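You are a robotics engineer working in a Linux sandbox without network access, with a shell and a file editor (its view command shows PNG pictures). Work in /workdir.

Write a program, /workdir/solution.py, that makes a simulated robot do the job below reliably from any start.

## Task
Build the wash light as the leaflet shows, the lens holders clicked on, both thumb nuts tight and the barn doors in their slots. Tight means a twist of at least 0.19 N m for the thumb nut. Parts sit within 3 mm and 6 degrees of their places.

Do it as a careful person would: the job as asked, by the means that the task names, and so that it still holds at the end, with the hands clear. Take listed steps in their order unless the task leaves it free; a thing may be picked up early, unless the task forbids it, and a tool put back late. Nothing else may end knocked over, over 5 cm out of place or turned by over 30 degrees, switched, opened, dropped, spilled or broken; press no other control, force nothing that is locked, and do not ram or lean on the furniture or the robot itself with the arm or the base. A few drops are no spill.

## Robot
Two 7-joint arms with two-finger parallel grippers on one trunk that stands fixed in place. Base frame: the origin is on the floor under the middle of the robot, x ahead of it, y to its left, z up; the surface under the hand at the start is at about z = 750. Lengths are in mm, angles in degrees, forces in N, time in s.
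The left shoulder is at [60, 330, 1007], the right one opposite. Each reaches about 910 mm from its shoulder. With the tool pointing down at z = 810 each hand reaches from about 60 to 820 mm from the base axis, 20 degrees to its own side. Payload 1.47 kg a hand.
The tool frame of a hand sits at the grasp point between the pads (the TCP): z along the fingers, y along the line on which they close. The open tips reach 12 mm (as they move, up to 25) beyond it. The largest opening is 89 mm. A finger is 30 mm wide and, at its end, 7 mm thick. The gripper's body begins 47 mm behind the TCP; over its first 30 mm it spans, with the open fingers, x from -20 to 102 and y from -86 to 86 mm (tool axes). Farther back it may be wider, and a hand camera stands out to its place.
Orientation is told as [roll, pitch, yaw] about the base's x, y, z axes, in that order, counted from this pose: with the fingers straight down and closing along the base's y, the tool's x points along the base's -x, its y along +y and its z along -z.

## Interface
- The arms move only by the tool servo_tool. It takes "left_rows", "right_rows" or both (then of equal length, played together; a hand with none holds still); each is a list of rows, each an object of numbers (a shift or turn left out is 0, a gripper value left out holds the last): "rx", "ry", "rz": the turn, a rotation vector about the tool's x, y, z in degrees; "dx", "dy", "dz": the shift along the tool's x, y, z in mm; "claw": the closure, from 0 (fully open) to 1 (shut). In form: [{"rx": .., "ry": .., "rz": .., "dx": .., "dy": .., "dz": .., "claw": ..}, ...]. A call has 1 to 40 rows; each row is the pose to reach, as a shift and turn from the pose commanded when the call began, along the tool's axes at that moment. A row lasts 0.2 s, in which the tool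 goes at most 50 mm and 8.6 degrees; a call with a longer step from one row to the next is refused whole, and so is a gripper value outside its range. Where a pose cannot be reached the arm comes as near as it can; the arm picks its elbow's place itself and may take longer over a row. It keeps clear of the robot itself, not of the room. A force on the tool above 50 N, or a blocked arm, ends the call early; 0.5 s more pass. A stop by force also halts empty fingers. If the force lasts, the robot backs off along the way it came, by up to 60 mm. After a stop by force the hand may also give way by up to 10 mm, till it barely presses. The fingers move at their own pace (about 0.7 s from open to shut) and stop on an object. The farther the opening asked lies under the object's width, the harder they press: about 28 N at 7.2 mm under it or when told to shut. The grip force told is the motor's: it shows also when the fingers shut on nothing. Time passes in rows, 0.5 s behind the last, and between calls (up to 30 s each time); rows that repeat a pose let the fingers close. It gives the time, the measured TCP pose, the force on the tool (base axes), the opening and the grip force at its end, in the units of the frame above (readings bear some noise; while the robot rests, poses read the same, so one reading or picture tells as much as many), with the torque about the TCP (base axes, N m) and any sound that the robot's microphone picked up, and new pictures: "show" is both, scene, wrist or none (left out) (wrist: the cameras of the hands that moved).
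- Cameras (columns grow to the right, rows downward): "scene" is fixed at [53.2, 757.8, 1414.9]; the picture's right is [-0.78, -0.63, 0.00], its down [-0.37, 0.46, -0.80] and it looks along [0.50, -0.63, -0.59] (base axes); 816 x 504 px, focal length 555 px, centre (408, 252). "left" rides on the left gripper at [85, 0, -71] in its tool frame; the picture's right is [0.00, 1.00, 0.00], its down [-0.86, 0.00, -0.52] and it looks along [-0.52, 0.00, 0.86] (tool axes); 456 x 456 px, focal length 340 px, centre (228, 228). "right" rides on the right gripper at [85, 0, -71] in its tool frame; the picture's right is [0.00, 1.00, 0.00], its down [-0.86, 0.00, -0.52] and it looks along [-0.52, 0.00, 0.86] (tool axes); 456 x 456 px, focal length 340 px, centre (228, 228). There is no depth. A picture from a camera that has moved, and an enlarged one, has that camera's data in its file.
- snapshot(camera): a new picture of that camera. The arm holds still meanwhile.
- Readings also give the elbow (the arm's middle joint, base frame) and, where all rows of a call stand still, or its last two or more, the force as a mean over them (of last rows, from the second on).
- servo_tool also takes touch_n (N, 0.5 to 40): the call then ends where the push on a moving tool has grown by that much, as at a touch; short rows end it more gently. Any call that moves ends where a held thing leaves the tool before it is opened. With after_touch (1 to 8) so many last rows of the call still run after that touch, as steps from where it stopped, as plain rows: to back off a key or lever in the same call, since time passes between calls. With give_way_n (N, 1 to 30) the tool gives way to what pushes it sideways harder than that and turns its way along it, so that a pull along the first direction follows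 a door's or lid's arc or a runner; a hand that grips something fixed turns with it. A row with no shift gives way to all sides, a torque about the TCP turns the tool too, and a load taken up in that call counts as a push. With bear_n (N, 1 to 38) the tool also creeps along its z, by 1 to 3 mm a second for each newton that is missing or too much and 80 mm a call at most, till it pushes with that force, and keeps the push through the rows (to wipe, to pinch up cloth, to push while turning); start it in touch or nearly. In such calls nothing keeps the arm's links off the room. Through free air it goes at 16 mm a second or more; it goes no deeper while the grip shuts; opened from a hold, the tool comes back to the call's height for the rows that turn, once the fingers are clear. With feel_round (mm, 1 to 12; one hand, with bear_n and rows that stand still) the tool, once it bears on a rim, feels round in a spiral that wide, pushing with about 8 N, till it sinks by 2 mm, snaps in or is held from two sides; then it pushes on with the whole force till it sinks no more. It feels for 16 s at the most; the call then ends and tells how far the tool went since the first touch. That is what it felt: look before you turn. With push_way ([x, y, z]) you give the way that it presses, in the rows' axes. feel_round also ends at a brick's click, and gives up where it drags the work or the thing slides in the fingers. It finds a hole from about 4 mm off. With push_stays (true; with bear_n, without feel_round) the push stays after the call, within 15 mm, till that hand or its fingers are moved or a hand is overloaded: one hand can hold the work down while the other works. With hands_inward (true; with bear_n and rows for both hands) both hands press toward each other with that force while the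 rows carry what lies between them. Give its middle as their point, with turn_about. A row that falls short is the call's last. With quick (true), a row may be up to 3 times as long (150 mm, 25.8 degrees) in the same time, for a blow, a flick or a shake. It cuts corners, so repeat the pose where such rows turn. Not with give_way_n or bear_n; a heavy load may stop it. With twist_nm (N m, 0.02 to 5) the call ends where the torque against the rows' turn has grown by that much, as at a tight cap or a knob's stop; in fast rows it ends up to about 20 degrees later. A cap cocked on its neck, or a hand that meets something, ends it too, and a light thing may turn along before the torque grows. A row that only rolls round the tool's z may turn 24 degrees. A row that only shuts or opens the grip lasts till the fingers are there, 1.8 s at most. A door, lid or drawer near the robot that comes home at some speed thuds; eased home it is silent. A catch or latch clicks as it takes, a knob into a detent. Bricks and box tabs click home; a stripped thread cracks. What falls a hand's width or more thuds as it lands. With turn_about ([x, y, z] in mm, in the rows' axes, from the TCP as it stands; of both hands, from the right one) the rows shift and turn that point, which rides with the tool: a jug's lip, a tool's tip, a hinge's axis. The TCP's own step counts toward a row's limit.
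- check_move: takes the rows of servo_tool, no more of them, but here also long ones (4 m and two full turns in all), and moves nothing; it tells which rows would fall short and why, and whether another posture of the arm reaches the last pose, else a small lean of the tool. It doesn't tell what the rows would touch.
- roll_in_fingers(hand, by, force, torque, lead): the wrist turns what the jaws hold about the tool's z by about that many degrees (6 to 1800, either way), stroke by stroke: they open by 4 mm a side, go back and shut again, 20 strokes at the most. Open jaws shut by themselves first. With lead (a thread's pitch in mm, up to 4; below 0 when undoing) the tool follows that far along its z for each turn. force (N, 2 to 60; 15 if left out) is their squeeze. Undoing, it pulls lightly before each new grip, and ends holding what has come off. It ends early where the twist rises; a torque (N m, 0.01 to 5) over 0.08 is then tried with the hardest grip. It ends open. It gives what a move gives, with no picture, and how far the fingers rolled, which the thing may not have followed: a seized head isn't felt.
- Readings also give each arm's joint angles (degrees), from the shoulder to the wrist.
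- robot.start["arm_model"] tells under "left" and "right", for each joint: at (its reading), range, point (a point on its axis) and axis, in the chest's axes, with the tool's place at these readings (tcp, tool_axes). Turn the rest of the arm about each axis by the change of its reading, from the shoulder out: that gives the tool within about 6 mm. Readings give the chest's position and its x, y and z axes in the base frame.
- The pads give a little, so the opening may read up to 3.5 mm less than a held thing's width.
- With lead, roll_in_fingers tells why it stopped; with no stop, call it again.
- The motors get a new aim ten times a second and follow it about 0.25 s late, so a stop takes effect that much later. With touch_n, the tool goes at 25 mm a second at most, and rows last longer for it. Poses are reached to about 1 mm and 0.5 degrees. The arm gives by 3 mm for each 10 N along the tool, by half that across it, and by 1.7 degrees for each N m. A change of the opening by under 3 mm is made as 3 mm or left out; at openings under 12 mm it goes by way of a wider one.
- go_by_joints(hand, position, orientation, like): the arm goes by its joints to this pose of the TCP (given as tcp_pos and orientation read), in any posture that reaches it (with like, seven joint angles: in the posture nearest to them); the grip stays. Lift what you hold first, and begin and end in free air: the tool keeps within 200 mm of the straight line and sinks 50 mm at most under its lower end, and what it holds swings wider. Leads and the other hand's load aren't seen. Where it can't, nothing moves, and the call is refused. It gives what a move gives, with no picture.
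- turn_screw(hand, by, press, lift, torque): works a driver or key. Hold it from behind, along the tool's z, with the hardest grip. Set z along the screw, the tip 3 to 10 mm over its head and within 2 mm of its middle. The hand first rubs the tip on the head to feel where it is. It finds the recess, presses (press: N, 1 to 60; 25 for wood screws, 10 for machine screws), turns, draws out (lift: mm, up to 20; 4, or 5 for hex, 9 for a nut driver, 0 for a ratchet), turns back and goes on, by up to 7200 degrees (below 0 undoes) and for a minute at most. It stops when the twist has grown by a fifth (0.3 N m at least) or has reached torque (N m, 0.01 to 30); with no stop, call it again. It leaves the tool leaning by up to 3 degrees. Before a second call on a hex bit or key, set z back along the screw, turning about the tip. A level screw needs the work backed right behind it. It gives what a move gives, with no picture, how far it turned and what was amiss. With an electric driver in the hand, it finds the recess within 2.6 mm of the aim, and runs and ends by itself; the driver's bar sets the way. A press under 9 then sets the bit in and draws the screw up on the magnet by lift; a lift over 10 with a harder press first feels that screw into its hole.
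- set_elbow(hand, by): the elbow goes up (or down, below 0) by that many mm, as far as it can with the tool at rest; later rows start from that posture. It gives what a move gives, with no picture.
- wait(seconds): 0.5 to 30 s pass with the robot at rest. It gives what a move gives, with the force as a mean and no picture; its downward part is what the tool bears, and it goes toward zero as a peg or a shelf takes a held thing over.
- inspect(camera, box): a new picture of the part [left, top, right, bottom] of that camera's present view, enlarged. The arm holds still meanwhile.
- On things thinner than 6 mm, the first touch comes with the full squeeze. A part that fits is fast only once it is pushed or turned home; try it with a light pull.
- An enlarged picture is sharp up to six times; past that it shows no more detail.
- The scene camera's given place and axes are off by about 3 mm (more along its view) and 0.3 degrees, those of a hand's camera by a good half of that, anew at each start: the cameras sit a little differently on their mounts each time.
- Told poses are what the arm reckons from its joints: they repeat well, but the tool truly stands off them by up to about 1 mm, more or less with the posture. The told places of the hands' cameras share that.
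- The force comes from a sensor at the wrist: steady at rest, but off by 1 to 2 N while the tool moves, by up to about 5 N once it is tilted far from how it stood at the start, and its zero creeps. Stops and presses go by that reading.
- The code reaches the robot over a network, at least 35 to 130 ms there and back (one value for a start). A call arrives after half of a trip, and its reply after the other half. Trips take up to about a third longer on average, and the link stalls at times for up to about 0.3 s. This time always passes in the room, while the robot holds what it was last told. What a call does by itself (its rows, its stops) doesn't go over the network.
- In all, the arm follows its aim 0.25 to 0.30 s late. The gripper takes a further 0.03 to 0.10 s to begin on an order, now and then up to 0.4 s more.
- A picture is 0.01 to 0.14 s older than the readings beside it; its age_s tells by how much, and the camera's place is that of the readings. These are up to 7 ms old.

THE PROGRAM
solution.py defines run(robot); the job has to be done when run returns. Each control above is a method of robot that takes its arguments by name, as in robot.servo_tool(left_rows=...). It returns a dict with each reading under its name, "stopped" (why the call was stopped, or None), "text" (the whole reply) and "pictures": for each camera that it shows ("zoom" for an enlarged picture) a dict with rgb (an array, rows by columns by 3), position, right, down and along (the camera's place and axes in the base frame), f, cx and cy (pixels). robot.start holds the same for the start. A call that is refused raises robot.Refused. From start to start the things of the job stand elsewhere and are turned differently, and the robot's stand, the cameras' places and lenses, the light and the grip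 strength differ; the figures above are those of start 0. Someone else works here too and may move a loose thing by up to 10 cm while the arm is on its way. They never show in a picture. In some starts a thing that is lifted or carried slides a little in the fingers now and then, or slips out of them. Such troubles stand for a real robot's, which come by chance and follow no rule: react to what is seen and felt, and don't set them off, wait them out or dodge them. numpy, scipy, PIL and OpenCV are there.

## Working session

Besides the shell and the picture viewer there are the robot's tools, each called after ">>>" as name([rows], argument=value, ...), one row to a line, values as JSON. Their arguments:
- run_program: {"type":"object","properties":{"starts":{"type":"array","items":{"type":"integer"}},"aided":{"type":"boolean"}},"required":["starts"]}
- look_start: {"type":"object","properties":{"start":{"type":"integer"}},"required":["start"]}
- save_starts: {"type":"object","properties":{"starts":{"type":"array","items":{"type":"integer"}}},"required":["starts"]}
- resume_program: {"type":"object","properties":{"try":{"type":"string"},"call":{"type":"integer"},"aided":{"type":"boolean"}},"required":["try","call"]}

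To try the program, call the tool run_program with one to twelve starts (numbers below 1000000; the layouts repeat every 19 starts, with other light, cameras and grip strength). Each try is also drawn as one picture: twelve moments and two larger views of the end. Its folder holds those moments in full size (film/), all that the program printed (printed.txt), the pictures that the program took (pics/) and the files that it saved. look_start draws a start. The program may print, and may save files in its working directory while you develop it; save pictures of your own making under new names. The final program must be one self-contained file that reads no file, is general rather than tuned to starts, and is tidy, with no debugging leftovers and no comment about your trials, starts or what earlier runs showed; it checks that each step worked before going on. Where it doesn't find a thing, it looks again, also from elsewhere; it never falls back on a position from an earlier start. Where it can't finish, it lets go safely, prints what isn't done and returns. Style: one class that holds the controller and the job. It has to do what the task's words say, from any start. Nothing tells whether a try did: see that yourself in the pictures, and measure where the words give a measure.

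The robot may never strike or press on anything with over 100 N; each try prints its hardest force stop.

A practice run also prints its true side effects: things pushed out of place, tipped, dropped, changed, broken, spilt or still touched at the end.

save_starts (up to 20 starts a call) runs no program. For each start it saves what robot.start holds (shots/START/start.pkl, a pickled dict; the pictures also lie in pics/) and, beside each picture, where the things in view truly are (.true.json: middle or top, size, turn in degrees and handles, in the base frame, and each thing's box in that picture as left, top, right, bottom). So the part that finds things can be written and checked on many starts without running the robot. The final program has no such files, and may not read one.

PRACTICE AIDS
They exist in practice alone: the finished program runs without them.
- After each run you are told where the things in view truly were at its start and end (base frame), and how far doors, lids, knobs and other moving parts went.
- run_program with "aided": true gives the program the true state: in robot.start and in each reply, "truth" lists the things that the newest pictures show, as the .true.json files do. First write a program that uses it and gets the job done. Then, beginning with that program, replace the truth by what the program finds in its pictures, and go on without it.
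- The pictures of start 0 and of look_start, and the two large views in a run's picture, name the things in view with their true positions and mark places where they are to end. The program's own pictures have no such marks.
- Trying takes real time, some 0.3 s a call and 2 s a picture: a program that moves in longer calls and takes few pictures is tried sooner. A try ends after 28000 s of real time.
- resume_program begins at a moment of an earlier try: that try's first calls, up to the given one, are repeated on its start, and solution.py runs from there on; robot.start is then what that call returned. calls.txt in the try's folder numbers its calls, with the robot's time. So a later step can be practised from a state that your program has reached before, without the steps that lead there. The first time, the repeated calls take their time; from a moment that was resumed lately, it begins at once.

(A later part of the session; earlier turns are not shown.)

>>> run_program(starts=[125,126,127,128,129,130,131,132,133,134,135,136], aided=false)

```text
start 125: the program ran to its end; ended at 1291 s after 414 calls; force stops 0; side effects: none; picture: runs/035_start125/film.png
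truly, at the start (base frame, mm): wash light housing middle [632.0, -5.0, 800.0], turned -178.0 degrees; frosted lens middle [470.0, -357.0, 758.0], turned 148.0 degrees; frosted lens middle [578.0, -153.0, 758.0], turned 113.0 degrees; frosted lens middle [380.0, -313.0, 758.0], turned 69.0 degrees; frosted lens middle [440.0, -212.0, 758.0], turned 91.0 degrees; front cover middle [735.0, 399.0, 774.0], turned -17.0 degrees; cover spacer middle [444.0, 77.0, 765.0], turned 64.0 degrees; cover spacer middle [556.0, 213.0, 765.0], turned 158.0 degrees; long barn door middle [687.0, -237.0, 800.0], turned -86.0 degrees; long barn door middle [647.0, -241.0, 800.0], turned -86.0 degrees; short barn door middle [606.0, -244.0, 800.0], turned -86.0 degrees; short barn door middle [566.0, -247.0, 800.0], turned -86.0 degrees; lens holder middle [459.0, 318.0, 760.0], turned 6.0 degrees; lens holder middle [401.0, 159.0, 760.0], turned 35.0 degrees; lens holder middle [503.0, 409.0, 760.0], turned 179.0 degrees; lens holder middle [500.0, 112.0, 760.0], turned 1.0 degrees
truly, at the end (base frame, mm): wash light housing middle [606.0, 12.0, 800.0], turned -175.0 degrees; frosted lens middle [574.0, 50.0, 827.0], turned 63.0 degrees; frosted lens middle [579.0, -8.0, 827.0], turned -2.0 degrees; frosted lens middle [637.0, -2.0, 827.0], turned 73.0 degrees; frosted lens middle [632.0, 55.0, 827.0], turned 111.0 degrees; front cover middle [606.0, 24.0, 829.0], turned 5.0 degrees; long barn door middle [610.0, -35.0, 875.0], turned 5.0 degrees; long barn door middle [601.0, 82.0, 875.0], turned -175.0 degrees; short barn door middle [691.0, 30.0, 875.0], turned -85.0 degrees; short barn door middle [520.0, 16.0, 875.0], turned -85.0 degrees; thumb nut middle [545.0, 18.0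, 849.0], turned 45.0 degrees; thumb nut middle [665.0, 29.0, 849.0], turned 79.0 degrees
Trying again: it slipped out of the fingers.
Trying again: it slipped out of the fingers.
Trying again: it does not go in.
The wash light is built.

start 126: the program ran to its end; ended at 1160 s after 367 calls; force stops 0; side effects: none; picture: runs/035_start126/film.png
truly, at the start (base frame, mm): wash light housing middle [558.0, 46.0, 800.0], turned -90.0 degrees; frosted lens middle [441.0, 118.0, 758.0], turned 106.0 degrees; frosted lens middle [367.0, -24.0, 758.0], turned -24.0 degrees; frosted lens middle [676.0, -57.0, 758.0], turned 170.0 degrees; frosted lens middle [683.0, -255.0, 758.0], turned 75.0 degrees; front cover middle [630.0, 391.0, 774.0], turned -146.0 degrees; cover spacer middle [464.0, -86.0, 765.0], turned 30.0 degrees; cover spacer middle [734.0, 3.0, 765.0], turned -81.0 degrees; long barn door middle [543.0, -231.0, 800.0], turned -111.0 degrees; long barn door middle [506.0, -217.0, 800.0], turned -111.0 degrees; short barn door middle [467.0, -202.0, 800.0], turned -111.0 degrees; short barn door middle [430.0, -188.0, 800.0], turned -111.0 degrees; lens holder middle [444.0, 254.0, 760.0], turned -92.0 degrees; lens holder middle [680.0, 76.0, 760.0], turned 106.0 degrees; lens holder middle [703.0, 228.0, 760.0], turned -90.0 degrees; lens holder middle [450.0, 364.0, 760.0], turned 39.0 degrees
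truly, at the end (base frame, mm): wash light housing middle [558.0, 46.0, 800.0], turned -91.0 degrees; frosted lens middle [518.0, 17.0, 827.0], turned 30.0 degrees; frosted lens middle [576.0, 74.0, 827.0], turned 35.0 degrees; frosted lens middle [576.0, 17.0, 827.0], turned -55.0 degrees; frosted lens middle [518.0, 75.0, 827.0], turned 14.0 degrees; front cover middle [547.0, 46.0, 829.0], turned -91.0 degrees; long barn door middle [605.0, 46.0, 875.0], turned -90.0 degrees; long barn door middle [489.0, 47.0, 875.0], turned -91.0 degrees; short barn door middle [546.0, -40.0, 875.0], turned 179.0 degrees; short barn door middle [548.0, 132.0, 875.0], turned -1.0 degrees; thumb nut middle [547.0, 106.0, 849.0], turned 108.0 degrees; thumb nut middle [546.0, -14.0, 849.0], turned 34.0 degrees; door holder middle [486.0, -209.0, 763.0], turned -111.0 degrees
Trying again: it does not go in.
The wash light is built.

start 127: the program ran to its end; ended at 1176 s after 391 calls; force stops 0; side effects: none; picture: runs/035_start127/film.png
truly, at the start (base frame, mm): wash light housing middle [441.0, -62.0, 800.0], turned -180.0 degrees; frosted lens middle [235.0, -62.0, 758.0], turned 100.0 degrees; frosted lens middle [273.0, -200.0, 758.0], turned -149.0 degrees; frosted lens middle [338.0, -351.0, 758.0], turned 170.0 degrees; frosted lens middle [328.0, 61.0, 758.0], turned 38.0 degrees; front cover middle [500.0, 375.0, 774.0], turned -124.0 degrees; cover spacer middle [249.0, 342.0, 765.0], turned 144.0 degrees; cover spacer middle [428.0, 128.0, 765.0], turned 6.0 degrees; long barn door middle [521.0, -240.0, 800.0], turned -90.0 degrees; long barn door middle [481.0, -240.0, 800.0], turned -90.0 degrees; short barn door middle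 [440.0, -240.0, 800.0], turned -90.0 degrees; short barn door middle [400.0, -240.0, 800.0], turned -90.0 degrees; lens holder middle [480.0, 93.0, 760.0], turned -145.0 degrees; lens holder middle [323.0, 284.0, 760.0], turned 65.0 degrees; lens holder middle [559.0, 108.0, 760.0], turned 79.0 degrees; lens holder middle [316.0, 403.0, 760.0], turned 108.0 degrees
truly, at the end (base frame, mm): wash light housing middle [441.0, -62.0, 800.0], turned -180.0 degrees; frosted lens middle [470.0, -79.0, 827.0], turned -19.0 degrees; frosted lens middle [412.0, -80.0, 827.0], turned 1.0 degrees; frosted lens middle [469.0, -22.0, 827.0], turned 170.0 degrees; frosted lens middle [412.0, -22.0, 827.0], turned -142.0 degrees; front cover middle [442.0, -51.0, 829.0], turned 1.0 degrees; long barn door middle [442.0, -109.0, 875.0], turned 0.0 degrees; long barn door middle [441.0, 8.0, 875.0], turned -179.0 degrees; short barn door middle [356.0, -52.0, 875.0], turned 90.0 degrees; short barn door middle [528.0, -50.0, 875.0], turned 91.0 degrees; thumb nut middle [501.0, -50.0, 849.0], turned -113.0 degrees; thumb nut middle [381.0, -51.0, 849.0], turned -53.0 degrees; door holder middle [460.0, -240.0, 763.0], turned -90.0 degrees
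Trying again: it is not where it was.
Trying again: it does not go in.
The wash light is built.

start 128: the program ran to its end; ended at 1067 s after 350 calls; force stops 0; side effects: none; picture: runs/035_start128/film.png
truly, at the start (base frame, mm): wash light housing middle [645.0, 96.0, 800.0], turned -96.0 degrees; frosted lens middle [495.0, -35.0, 758.0], turned -44.0 degrees; frosted lens middle [529.0, -327.0, 758.0], turned -92.0 degrees; frosted lens middle [783.0, 9.0, 758.0], turned -131.0 degrees; frosted lens middle [742.0, -120.0, 758.0], turned -162.0 degrees; front cover middle [658.0, 399.0, 774.0], turned 106.0 degrees; cover spacer middle [535.0, 187.0, 765.0], turned -1.0 degrees; cover spacer middle [475.0, 231.0, 765.0], turned 107.0 degrees; long barn door middle [721.0, -240.0, 800.0], turned -90.0 degrees; long barn door middle [681.0, -240.0, 800.0], turned -90.0 degrees; short barn door middle [640.0, -240.0, 800.0], turned -90.0 degrees; short barn door middle [600.0, -240.0, 800.0], turned -90.0 degrees; lens holder middle [784.0, 275.0, 760.0], turned -91.0 degrees; lens holder middle [439.0, 94.0, 760.0], turned 114.0 degrees; lens holder middle [789.0, 177.0, 760.0], turned 109.0 degrees; lens holder middle [527.0, 382.0, 760.0], turned -31.0 degrees
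truly, at the end (base frame, mm): wash light housing middle [644.0, 96.0, 800.0], turned -96.0 degrees; frosted lens middle [602.0, 71.0, 827.0], turned -20.0 degrees; frosted lens middle [659.0, 65.0, 827.0], turned 66.0 degrees; frosted lens middle [665.0, 123.0, 827.0], turned 148.0 degrees; frosted lens middle [608.0, 129.0, 827.0], turned -169.0 degrees; front cover middle [633.0, 97.0, 829.0], turned 83.0 degrees; long barn door middle [576.0, 104.0, 875.0], turned -97.0 degrees; long barn door middle [689.0, 90.0, 875.0], turned -97.0 degrees; short barn door middle [623.0, 11.0, 875.0], turned 173.0 degrees; short barn door middle [643.0, 183.0, 875.0], turned -7.0 degrees; thumb nut middle [640.0, 156.0, 849.0], turned -79.0 degrees
The wash light is built.

start 129: the program ran to its end; ended at 1078 s after 343 calls; force stops 0; side effects: none; picture: runs/035_start129/film.png
truly, at the start (base frame, mm): wash light housing middle [653.0, 100.0, 800.0], turned 108.0 degrees; frosted lens middle [533.0, -290.0, 758.0], turned -97.0 degrees; frosted lens middle [485.0, -211.0, 758.0], turned 42.0 degrees; frosted lens middle [455.0, -139.0, 758.0], turned -103.0 degrees; frosted lens middle [713.0, -299.0, 758.0], turned -133.0 degrees; front cover middle [692.0, 490.0, 774.0], turned -96.0 degrees; cover spacer middle [570.0, -88.0, 765.0], turned 98.0 degrees; cover spacer middle [429.0, -6.0, 765.0], turned -152.0 degrees; long barn door middle [715.0, -166.0, 800.0], turned -87.0 degrees; long barn door middle [675.0, -167.0, 800.0], turned -87.0 degrees; short barn door middle [634.0, -169.0, 800.0], turned -87.0 degrees; short barn door middle [594.0, -171.0, 800.0], turned -87.0 degrees; lens holder middle [507.0, 473.0, 760.0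], turned 95.0 degrees; lens holder middle [479.0, 355.0, 760.0], turned 85.0 degrees; lens holder middle [587.0, 278.0, 760.0], turned 62.0 degrees; lens holder middle [466.0, 181.0, 760.0], turned -40.0 degrees
truly, at the end (base frame, mm): wash light housing middle [653.0, 100.0, 800.0], turned 108.0 degrees; frosted lens middle [682.0, 140.0, 827.0], turned -94.0 degrees; frosted lens middle [645.0, 67.0, 827.0], turned -149.0 degrees; frosted lens middle [700.0, 84.0, 827.0], turned -70.0 degrees; frosted lens middle [627.0, 122.0, 827.0], turned -40.0 degrees; front cover middle [664.0, 103.0, 829.0], turned -72.0 degrees; long barn door middle [608.0, 86.0, 875.0], turned 108.0 degrees; long barn door middle [719.0, 121.0, 875.0], turned -72.0 degrees; short barn door middle [690.0, 21.0, 875.0], turned -162.0 degrees; short barn door middle [637.0, 186.0, 875.0], turned 18.0 degrees; thumb nut middle [682.0, 46.0, 849.0], turned 28.0 degrees; thumb nut middle [645.0, 160.0, 849.0], turned 129.0 degrees
The wash light is built.

start 130: the program ran to its end; ended at 1068 s after 356 calls; force stops 0; side effects: none; picture: runs/035_start130/film.png
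truly, at the start (base frame, mm): wash light housing middle [428.0, -40.0, 800.0], turned 88.0 degrees; frosted lens middle [404.0, -232.0, 758.0], turned 59.0 degrees; frosted lens middle [343.0, -207.0, 758.0], turned -99.0 degrees; frosted lens middle [586.0, -184.0, 758.0], turned -114.0 degrees; frosted lens middle [558.0, -67.0, 758.0], turned 179.0 degrees; front cover middle [588.0, 309.0, 774.0], turned -114.0 degrees; cover spacer middle [343.0, 149.0, 765.0], turned 119.0 degrees; cover spacer middle [583.0, 51.0, 765.0], turned 15.0 degrees; long barn door middle [582.0, -376.0, 800.0], turned -85.0 degrees; long barn door middle [542.0, -380.0, 800.0], turned -85.0 degrees; short barn door middle [501.0, -383.0, 800.0], turned -85.0 degrees; short barn door middle [461.0, -387.0, 800.0], turned -85.0 degrees; lens holder middle [309.0, 65.0, 760.0], turned 28.0 degrees; lens holder middle [270.0, -125.0, 760.0], turned 80.0 degrees; lens holder middle [420.0, 239.0, 760.0], turned 79.0 degrees; lens holder middle [354.0, 218.0, 760.0], turned -49.0 degrees
truly, at the end (base frame, mm): wash light housing middle [428.0, -41.0, 800.0], turned 88.0 degrees; frosted lens middle [466.0, -71.0, 827.0], turned -63.0 degrees; frosted lens middle [409.0, -69.0, 827.0], turned -162.0 degrees; frosted lens middle [468.0, -13.0, 827.0], turned -12.0 degrees; frosted lens middle [411.0, -11.0, 827.0], turned 87.0 degrees; front cover middle [439.0, -42.0, 829.0], turned -92.0 degrees; long barn door middle [380.0, -40.0, 875.0], turned 88.0 degrees; long barn door middle [497.0, -43.0, 875.0], turned 88.0 degrees; short barn door middle [443.0, 45.0, 875.0], turned 178.0 degrees; short barn door middle [436.0, -128.0, 875.0], turned 178.0 degrees; thumb nut middle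 [441.0, 19.0, 849.0], turned -116.0 degrees; thumb nut middle [437.0, -101.0, 849.0], turned -86.0 degrees
The wash light is built.

start 131: the program ran to its end; ended at 1108 s after 354 calls; force stops 0; side effects: none; picture: runs/035_start131/film.png
truly, at the start (base frame, mm): wash light housing middle [456.0, 72.0, 800.0], turned -95.0 degrees; frosted lens middle [577.0, -112.0, 758.0], turned -107.0 degrees; frosted lens middle [491.0, -118.0, 758.0], turned -46.0 degrees; frosted lens middle [609.0, 166.0, 758.0], turned -172.0 degrees; frosted lens middle [490.0, -270.0, 758.0], turned 140.0 degrees; front cover middle [573.0, 364.0, 774.0], turned -4.0 degrees; cover spacer middle [346.0, -9.0, 765.0], turned -107.0 degrees; cover spacer middle [602.0, 241.0, 765.0], turned 5.0 degrees; long barn door middle [717.0, -197.0, 800.0], turned -90.0 degrees; long barn door middle [677.0, -196.0, 800.0], turned -90.0 degrees; short barn door middle [636.0, -196.0, 800.0], turned -90.0 degrees; short barn door middle [596.0, -195.0, 800.0], turned -90.0 degrees; lens holder middle [322.0, 189.0, 760.0], turned 133.0 degrees; lens holder middle [410.0, 221.0, 760.0], turned -180.0 degrees; lens holder middle [662.0, 226.0, 760.0], turned -11.0 degrees; lens holder middle [353.0, 431.0, 760.0], turned -139.0 degrees
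truly, at the end (base frame, mm): wash light housing middle [456.0, 72.0, 800.0], turned -95.0 degrees; frosted lens middle [419.0, 104.0, 827.0], turned 128.0 degrees; frosted lens middle [472.0, 41.0, 827.0], turned 129.0 degrees; frosted lens middle [477.0, 99.0, 827.0], turned 63.0 degrees; frosted lens middle [414.0, 47.0, 827.0], turned 30.0 degrees; front cover middle [445.0, 73.0, 829.0], turned 84.0 degrees; long barn door middle [504.0, 67.0, 875.0], turned -96.0 degrees; long barn door middle [388.0, 80.0, 875.0], turned -96.0 degrees; short barn door middle [455.0, 159.0, 875.0], turned 174.0 degrees; short barn door middle [437.0, -12.0, 875.0], turned -6.0 degrees; thumb nut middle [451.0, 133.0, 849.0], turned 61.0 degrees; thumb nut middle [440.0, 13.0, 849.0], turned -161.0 degrees
Trying again: the fingers are not round it.
The wash light is built.

start 132: the program ran to its end; ended at 8075 s after 2098 calls; force stops 0; side effects: none; picture: runs/035_start132/film.png
truly, at the start (base frame, mm): wash light housing middle [465.0, -92.0, 800.0], turned -11.0 degrees; frosted lens middle [365.0, 38.0, 758.0], turned 8.0 degrees; frosted lens middle [232.0, -361.0, 758.0], turned 150.0 degrees; frosted lens middle [427.0, -308.0, 758.0], turned 91.0 degrees; frosted lens middle [295.0, 28.0, 758.0], turned 140.0 degrees; front cover middle [523.0, 350.0, 774.0], turned -165.0 degrees; cover spacer middle [538.0, 59.0, 765.0], turned -15.0 degrees; cover spacer middle [338.0, 208.0, 765.0], turned -101.0 degrees; long barn door middle [615.0, -304.0, 800.0], turned -95.0 degrees; long barn door middle [576.0, -301.0, 800.0], turned -95.0 degrees; short barn door middle [534.0, -297.0, 800.0], turned -95.0 degrees; short barn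 door middle [495.0, -293.0, 800.0], turned -95.0 degrees; lens holder middle [221.0, 55.0, 760.0], turned 118.0 degrees; lens holder middle [412.0, 191.0, 760.0], turned 120.0 degrees; lens holder middle [555.0, 172.0, 760.0], turned 70.0 degrees; lens holder middle [617.0, 130.0, 760.0], turned 7.0 degrees
truly, at the end (base frame, mm): wash light housing middle [465.0, -92.0, 800.0], turned -11.0 degrees; frosted lens middle [365.0, 38.0, 758.0], turned 8.0 degrees; frosted lens middle [232.0, -361.0, 758.0], turned 150.0 degrees; frosted lens middle [427.0, -308.0, 758.0], turned 91.0 degrees; frosted lens middle [295.0, 28.0, 758.0], turned 140.0 degrees; front cover middle [523.0, 350.0, 774.0], turned -165.0 degrees; cover spacer middle [538.0, 59.0, 765.0], turned -15.0 degrees; cover spacer middle [338.0, 208.0, 765.0], turned -101.0 degrees; long barn door middle [615.0, -304.0, 800.0], turned -95.0 degrees; long barn door middle [576.0, -301.0, 800.0], turned -95.0 degrees; short barn door middle [534.0, -297.0, 800.0], turned -95.0 degrees; short barn door middle [495.0, -293.0, 800.0], turned -95.0 degrees; lens holder middle [221.0, 55.0, 760.0], turned 118.0 degrees; lens holder middle [412.0, 191.0, 760.0], turned 120.0 degrees; lens holder middle [555.0, 172.0, 760.0], turned 70.0 degrees; lens holder middle [617.0, 130.0, 760.0], turned 7.0 degrees
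Trying again: the lens holder is not to be seen.
Trying again: the lens holder is not to be seen.
Trying again: the lens holder is not to be seen.
Trying again: the lens holder is not to be seen.
Trying again: the lens holder is not to be seen.
Trying again: the lens holder is not to be seen.
Trying again: the lens holder is not to be seen.
Trying again: the lens holder is not to be seen.
Trying again: the lens holder is not to be seen.
Trying again: the lens holder is not to be seen.
Trying again: the lens holder is not to be seen.
Trying again: the lens holder is not to be seen.
Trying again: the lens holder is not to be seen.
Trying again: the lens holder is not to be seen.
Trying again: the lens holder is not to be seen.
Trying again: the lens holder is not to be seen.
Trying again: the lens holder is not to be seen.
Trying again: the lens holder is not to be seen.
Trying again: the lens holder is not to be seen.
Trying again: the lens holder is not to be seen.
Trying again: the lens holder is not to be seen.
Trying again: the lens holder is not to be seen.
Trying again: the lens holder is not to be seen.
Trying again: the lens holder is not to be seen.
Trying again: the lens holder is not to be seen.
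Trying again: the lens holder is not to be seen.
Trying again: the lens holder is not to be seen.
Trying again: the lens holder is not to be seen.
Trying again: the lens holder is not to be seen.
Trying again: the lens holder is not to be seen.
Trying again: the lens holder is not to be seen.
Trying again: the lens holder is not to be seen.
Trying again: the lens holder is not to be seen.
Trying again: the lens holder is not to be seen.
Trying again: the lens holder is not to be seen.
Trying again: the lens holder is not to be seen.
Trying again: the lens holder is not to be seen.
Trying again: the lens holder is not to be seen.
Trying again: the lens holder is not to be seen.
Not done: lens holder not built in, lens holder not built in, lens holder not built in, lens holder not built in, lens not built in, lens not built in, lens not built in, lens not built in, spacer not built in, spacer not built in, cover not built in, thumb nut not built in, thumb nut not built in, long barn door not built in, long barn door not built in, short barn door not built in, short barn door not built in

start 133: the program ran to its end; ended at 1035 s after 347 calls; force stops 0; side effects: none; picture: runs/035_start133/film.png
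truly, at the start (base frame, mm): wash light housing middle [483.0, 92.0, 800.0], turned -85.0 degrees; frosted lens middle [355.0, 81.0, 758.0], turned -22.0 degrees; frosted lens middle [397.0, -218.0, 758.0], turned 162.0 degrees; frosted lens middle [670.0, 52.0, 758.0], turned 176.0 degrees; frosted lens middle [454.0, -59.0, 758.0], turned -159.0 degrees; front cover middle [601.0, 320.0, 774.0], turned 94.0 degrees; cover spacer middle [429.0, -125.0, 765.0], turned -96.0 degrees; cover spacer middle [376.0, -158.0, 765.0], turned -136.0 degrees; long barn door middle [685.0, -187.0, 800.0], turned -68.0 degrees; long barn door middle [648.0, -202.0, 800.0], turned -68.0 degrees; short barn door middle [610.0, -217.0, 800.0], turned -68.0 degrees; short barn door middle [573.0, -232.0, 800.0], turned -68.0 degrees; lens holder middle [719.0, 335.0, 760.0], turned -72.0 degrees; lens holder middle [499.0, 466.0, 760.0], turned -122.0 degrees; lens holder middle [394.0, 269.0, 760.0], turned 105.0 degrees; lens holder middle [383.0, 430.0, 760.0], turned -67.0 degrees
truly, at the end (base frame, mm): wash light housing middle [483.0, 92.0, 800.0], turned -85.0 degrees; frosted lens middle [441.0, 117.0, 827.0], turned 27.0 degrees; frosted lens middle [447.0, 60.0, 827.0], turned 92.0 degrees; frosted lens middle [504.0, 65.0, 827.0], turned 30.0 degrees; frosted lens middle [499.0, 123.0, 827.0], turned -140.0 degrees; front cover middle [473.0, 91.0, 829.0], turned 94.0 degrees; long barn door middle [529.0, 96.0, 875.0], turned -86.0 degrees; long barn door middle [415.0, 87.0, 875.0], turned -86.0 degrees; short barn door middle [479.0, 5.0, 875.0], turned 4.0 degrees; short barn door middle [467.0, 177.0, 875.0], turned -176.0 degrees; thumb nut middle [478.0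, 31.0, 849.0], turned 102.0 degrees; thumb nut middle [467.0, 151.0, 849.0], turned -80.0 degrees
The wash light is built.

start 134: the program ran to its end; ended at 1242 s after 407 calls; force stops 0; side effects: none; picture: runs/035_start134/film.png
truly, at the start (base frame, mm): wash light housing middle [421.0, 57.0, 800.0], turned -87.0 degrees; frosted lens middle [244.0, -38.0, 758.0], turned 17.0 degrees; frosted lens middle [267.0, -203.0, 758.0], turned -45.0 degrees; frosted lens middle [466.0, -87.0, 758.0], turned 100.0 degrees; frosted lens middle [351.0, -91.0, 758.0], turned 133.0 degrees; front cover middle [561.0, 381.0, 774.0], turned 1.0 degrees; cover spacer middle [323.0, 196.0, 765.0], turned -83.0 degrees; cover spacer middle [489.0, 226.0, 765.0], turned -146.0 degrees; long barn door middle [567.0, -247.0, 800.0], turned -93.0 degrees; long barn door middle [527.0, -245.0, 800.0], turned -93.0 degrees; short barn door middle [486.0, -243.0, 800.0], turned -93.0 degrees; short barn door middle [446.0, -240.0, 800.0], turned -93.0 degrees; lens holder middle [253.0, 87.0, 760.0], turned 163.0 degrees; lens holder middle [396.0, 314.0, 760.0], turned -171.0 degrees; lens holder middle [260.0, 303.0, 760.0], turned -57.0 degrees; lens holder middle [568.0, 106.0, 760.0], turned -85.0 degrees
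truly, at the end (base frame, mm): wash light housing middle [421.0, 57.0, 800.0], turned -87.0 degrees; frosted lens middle [438.0, 87.0, 827.0], turned 65.0 degrees; frosted lens middle [441.0, 29.0, 827.0], turned 108.0 degrees; frosted lens middle [383.0, 27.0, 827.0], turned 177.0 degrees; frosted lens middle [380.0, 85.0, 827.0], turned -76.0 degrees; front cover middle [410.0, 56.0, 829.0], turned 93.0 degrees; long barn door middle [352.0, 53.0, 875.0], turned 92.0 degrees; long barn door middle [468.0, 59.0, 875.0], turned 93.0 degrees; short barn door middle [415.0, -29.0, 875.0], turned -177.0 degrees; short barn door middle [407.0, 142.0, 875.0], turned 2.0 degrees; thumb nut middle [407.0, 117.0, 849.0], turned -82.0 degrees; thumb nut middle [413.0, -3.0, 849.0], turned 151.0 degrees; door holder middle [507.0, -244.0, 763.0], turned -93.0 degrees
Trying again: it slipped out of the fingers.
Trying again: it slipped out of the fingers.
The wash light is built.

start 135: the program ran to its end; ended at 1167 s after 382 calls; force stops 0; side effects: none; picture: runs/035_start135/film.png
truly, at the start (base frame, mm): wash light housing middle [630.0, 64.0, 800.0], turned -88.0 degrees; frosted lens middle [452.0, -243.0, 758.0], turned 155.0 degrees; frosted lens middle [489.0, -150.0, 758.0], turned -162.0 degrees; frosted lens middle [433.0, -63.0, 758.0], turned 176.0 degrees; frosted lens middle [593.0, -98.0, 758.0], turned -30.0 degrees; front cover middle [743.0, 336.0, 774.0], turned -87.0 degrees; cover spacer middle [812.0, 81.0, 765.0], turned -29.0 degrees; cover spacer middle [681.0, -107.0, 765.0], turned -36.0 degrees; long barn door middle [677.0, -243.0, 800.0], turned -77.0 degrees; long barn door middle [638.0, -253.0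, 800.0], turned -77.0 degrees; short barn door middle [597.0, -262.0, 800.0], turned -77.0 degrees; short barn door middle [558.0, -271.0, 800.0], turned -77.0 degrees; lens holder middle [514.0, 245.0, 760.0], turned -119.0 degrees; lens holder middle [477.0, 117.0, 760.0], turned 17.0 degrees; lens holder middle [434.0, 192.0, 760.0], turned 88.0 degrees; lens holder middle [565.0, 424.0, 760.0], turned 57.0 degrees
truly, at the end (base frame, mm): wash light housing middle [629.0, 64.0, 800.0], turned -89.0 degrees; frosted lens middle [648.0, 35.0, 827.0], turned -9.0 degrees; frosted lens middle [646.0, 94.0, 827.0], turned 34.0 degrees; frosted lens middle [588.0, 92.0, 827.0], turned 117.0 degrees; frosted lens middle [590.0, 34.0, 827.0], turned -88.0 degrees; front cover middle [618.0, 64.0, 829.0], turned 91.0 degrees; long barn door middle [560.0, 63.0, 875.0], turned 91.0 degrees; long barn door middle [676.0, 64.0, 875.0], turned -89.0 degrees; short barn door middle [619.0, -22.0, 875.0], turned -179.0 degrees; short barn door middle [617.0, 150.0, 875.0], turned -179.0 degrees; thumb nut middle [619.0, 3.0, 849.0], turned -160.0 degrees; thumb nut middle [616.0, 123.0, 849.0], turned -55.0 degrees
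Trying again: it slipped out of the fingers.
The wash light is built.

start 136: the program ran to its end; ended at 1085 s after 347 calls; force stops 0; side effects: none; picture: runs/035_start136/film.png
truly, at the start (base frame, mm): wash light housing middle [561.0, 84.0, 800.0], turned -93.0 degrees; frosted lens middle [494.0, -88.0, 758.0], turned 164.0 degrees; frosted lens middle [350.0, -127.0, 758.0], turned 79.0 degrees; frosted lens middle [599.0, -97.0, 758.0], turned -132.0 degrees; frosted lens middle [728.0, -33.0, 758.0], turned -175.0 degrees; front cover middle [661.0, 416.0, 774.0], turned -115.0 degrees; cover spacer middle [450.0, 38.0, 765.0], turned 162.0 degrees; cover spacer middle [489.0, 353.0, 765.0], turned 174.0 degrees; long barn door middle [643.0, -249.0, 800.0], turned -110.0 degrees; long barn door middle [606.0, -236.0, 800.0], turned -110.0 degrees; short barn door middle [567.0, -222.0, 800.0], turned -110.0 degrees; short barn door middle [529.0, -208.0, 800.0], turned -110.0 degrees; lens holder middle [549.0, 251.0, 760.0], turned -156.0 degrees; lens holder middle [471.0, 268.0, 760.0], turned -11.0 degrees; lens holder middle [686.0, 123.0, 760.0], turned -133.0 degrees; lens holder middle [687.0, 188.0, 760.0], turned 152.0 degrees
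truly, at the end (base frame, mm): wash light housing middle [558.0, 83.0, 800.0], turned -94.0 degrees; frosted lens middle [574.0, 53.0, 827.0], turned 100.0 degrees; frosted lens middle [579.0, 110.0, 827.0], turned -45.0 degrees; frosted lens middle [521.0, 114.0, 827.0], turned 134.0 degrees; frosted lens middle [516.0, 57.0, 827.0], turned -179.0 degrees; front cover middle [547.0, 84.0, 829.0], turned 85.0 degrees; long barn door middle [490.0, 89.0, 875.0], turned -95.0 degrees; long barn door middle [605.0, 79.0, 875.0], turned 85.0 degrees; short barn door middle [540.0, -2.0, 875.0], turned 175.0 degrees; short barn door middle [554.0, 169.0, 875.0], turned 175.0 degrees; thumb nut middle [543.0, 24.0, 849.0], turned 74.0 degrees; thumb nut middle [552.0, 143.0, 849.0], turned 75.0 degrees; door holder middle [586.0, -228.0, 763.0], turned -110.0 degrees
The wash light is built.
```

```bash
cd /workdir && md5sum solution.py final_v035.py && ls runs/035_start132/pics | head -60 && cat runs/035_start132/printed.txt | head -20 && wc -l src/*.py solution.py
```

```text
02e2c3bf1d106950a215b55fc68addbb  solution.py
02e2c3bf1d106950a215b55fc68addbb  final_v035.py
000_left.json
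000_left.png
000_right.json
000_right.png
000_scene.json
000_scene.png
005_left.json
005_left.png
008_left.json
008_left.png
012_left.json
012_left.png
015_left.json
015_left.png
017_left.json
017_left.png
022_right.json
022_right.png
024_right.json
024_right.png
029_right.json
029_right.png
032_right.json
032_right.png
034_right.json
034_right.png
037_right.json
037_right.png
040_right.json
040_right.png
043_right.json
043_right.png
045_right.json
045_right.png
053_left.json
053_left.png
056_left.json
056_left.png
058_left.json
058_left.png
061_left.json
061_left.png
070_right.json
070_right.png
072_right.json
072_right.png
075_right.json
075_right.png
077_right.json
077_right.png
080_right.json
080_right.png
087_left.json
087_left.png
089_left.json
089_left.png
093_left.json
093_left.png
095_left.json
095_left.png
Trying again: the lens holder is not to be seen.
Trying again: the lens holder is not to be seen.
Trying again: the lens holder is not to be seen.
Trying again: the lens holder is not to be seen.
Trying again: the lens holder is not to be seen.
Trying again: the lens holder is not to be seen.
Trying again: the lens holder is not to be seen.
Trying again: the lens holder is not to be seen.
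Trying again: the lens holder is not to be seen.
Trying again: the lens holder is not to be seen.
Trying again: the lens holder is not to be seen.
Trying again: the lens holder is not to be seen.
Trying again: the lens holder is not to be seen.
Trying again: the lens holder is not to be seen.
Trying again: the lens holder is not to be seen.
Trying again: the lens holder is not to be seen.
Trying again: the lens holder is not to be seen.
Trying again: the lens holder is not to be seen.
Trying again: the lens holder is not to be seen.
Trying again: the lens holder is not to be seen.
    20 src/a_head.py
    56 src/a_poses.py
   141 src/b0.py
   186 src/c_vision.py
   105 src/d_find.py
   226 src/e_hand.py
   172 src/e_locate.py
   571 src/f_robot.py
   513 src/g_job.py
  1962 solution.py
  3952 total
```

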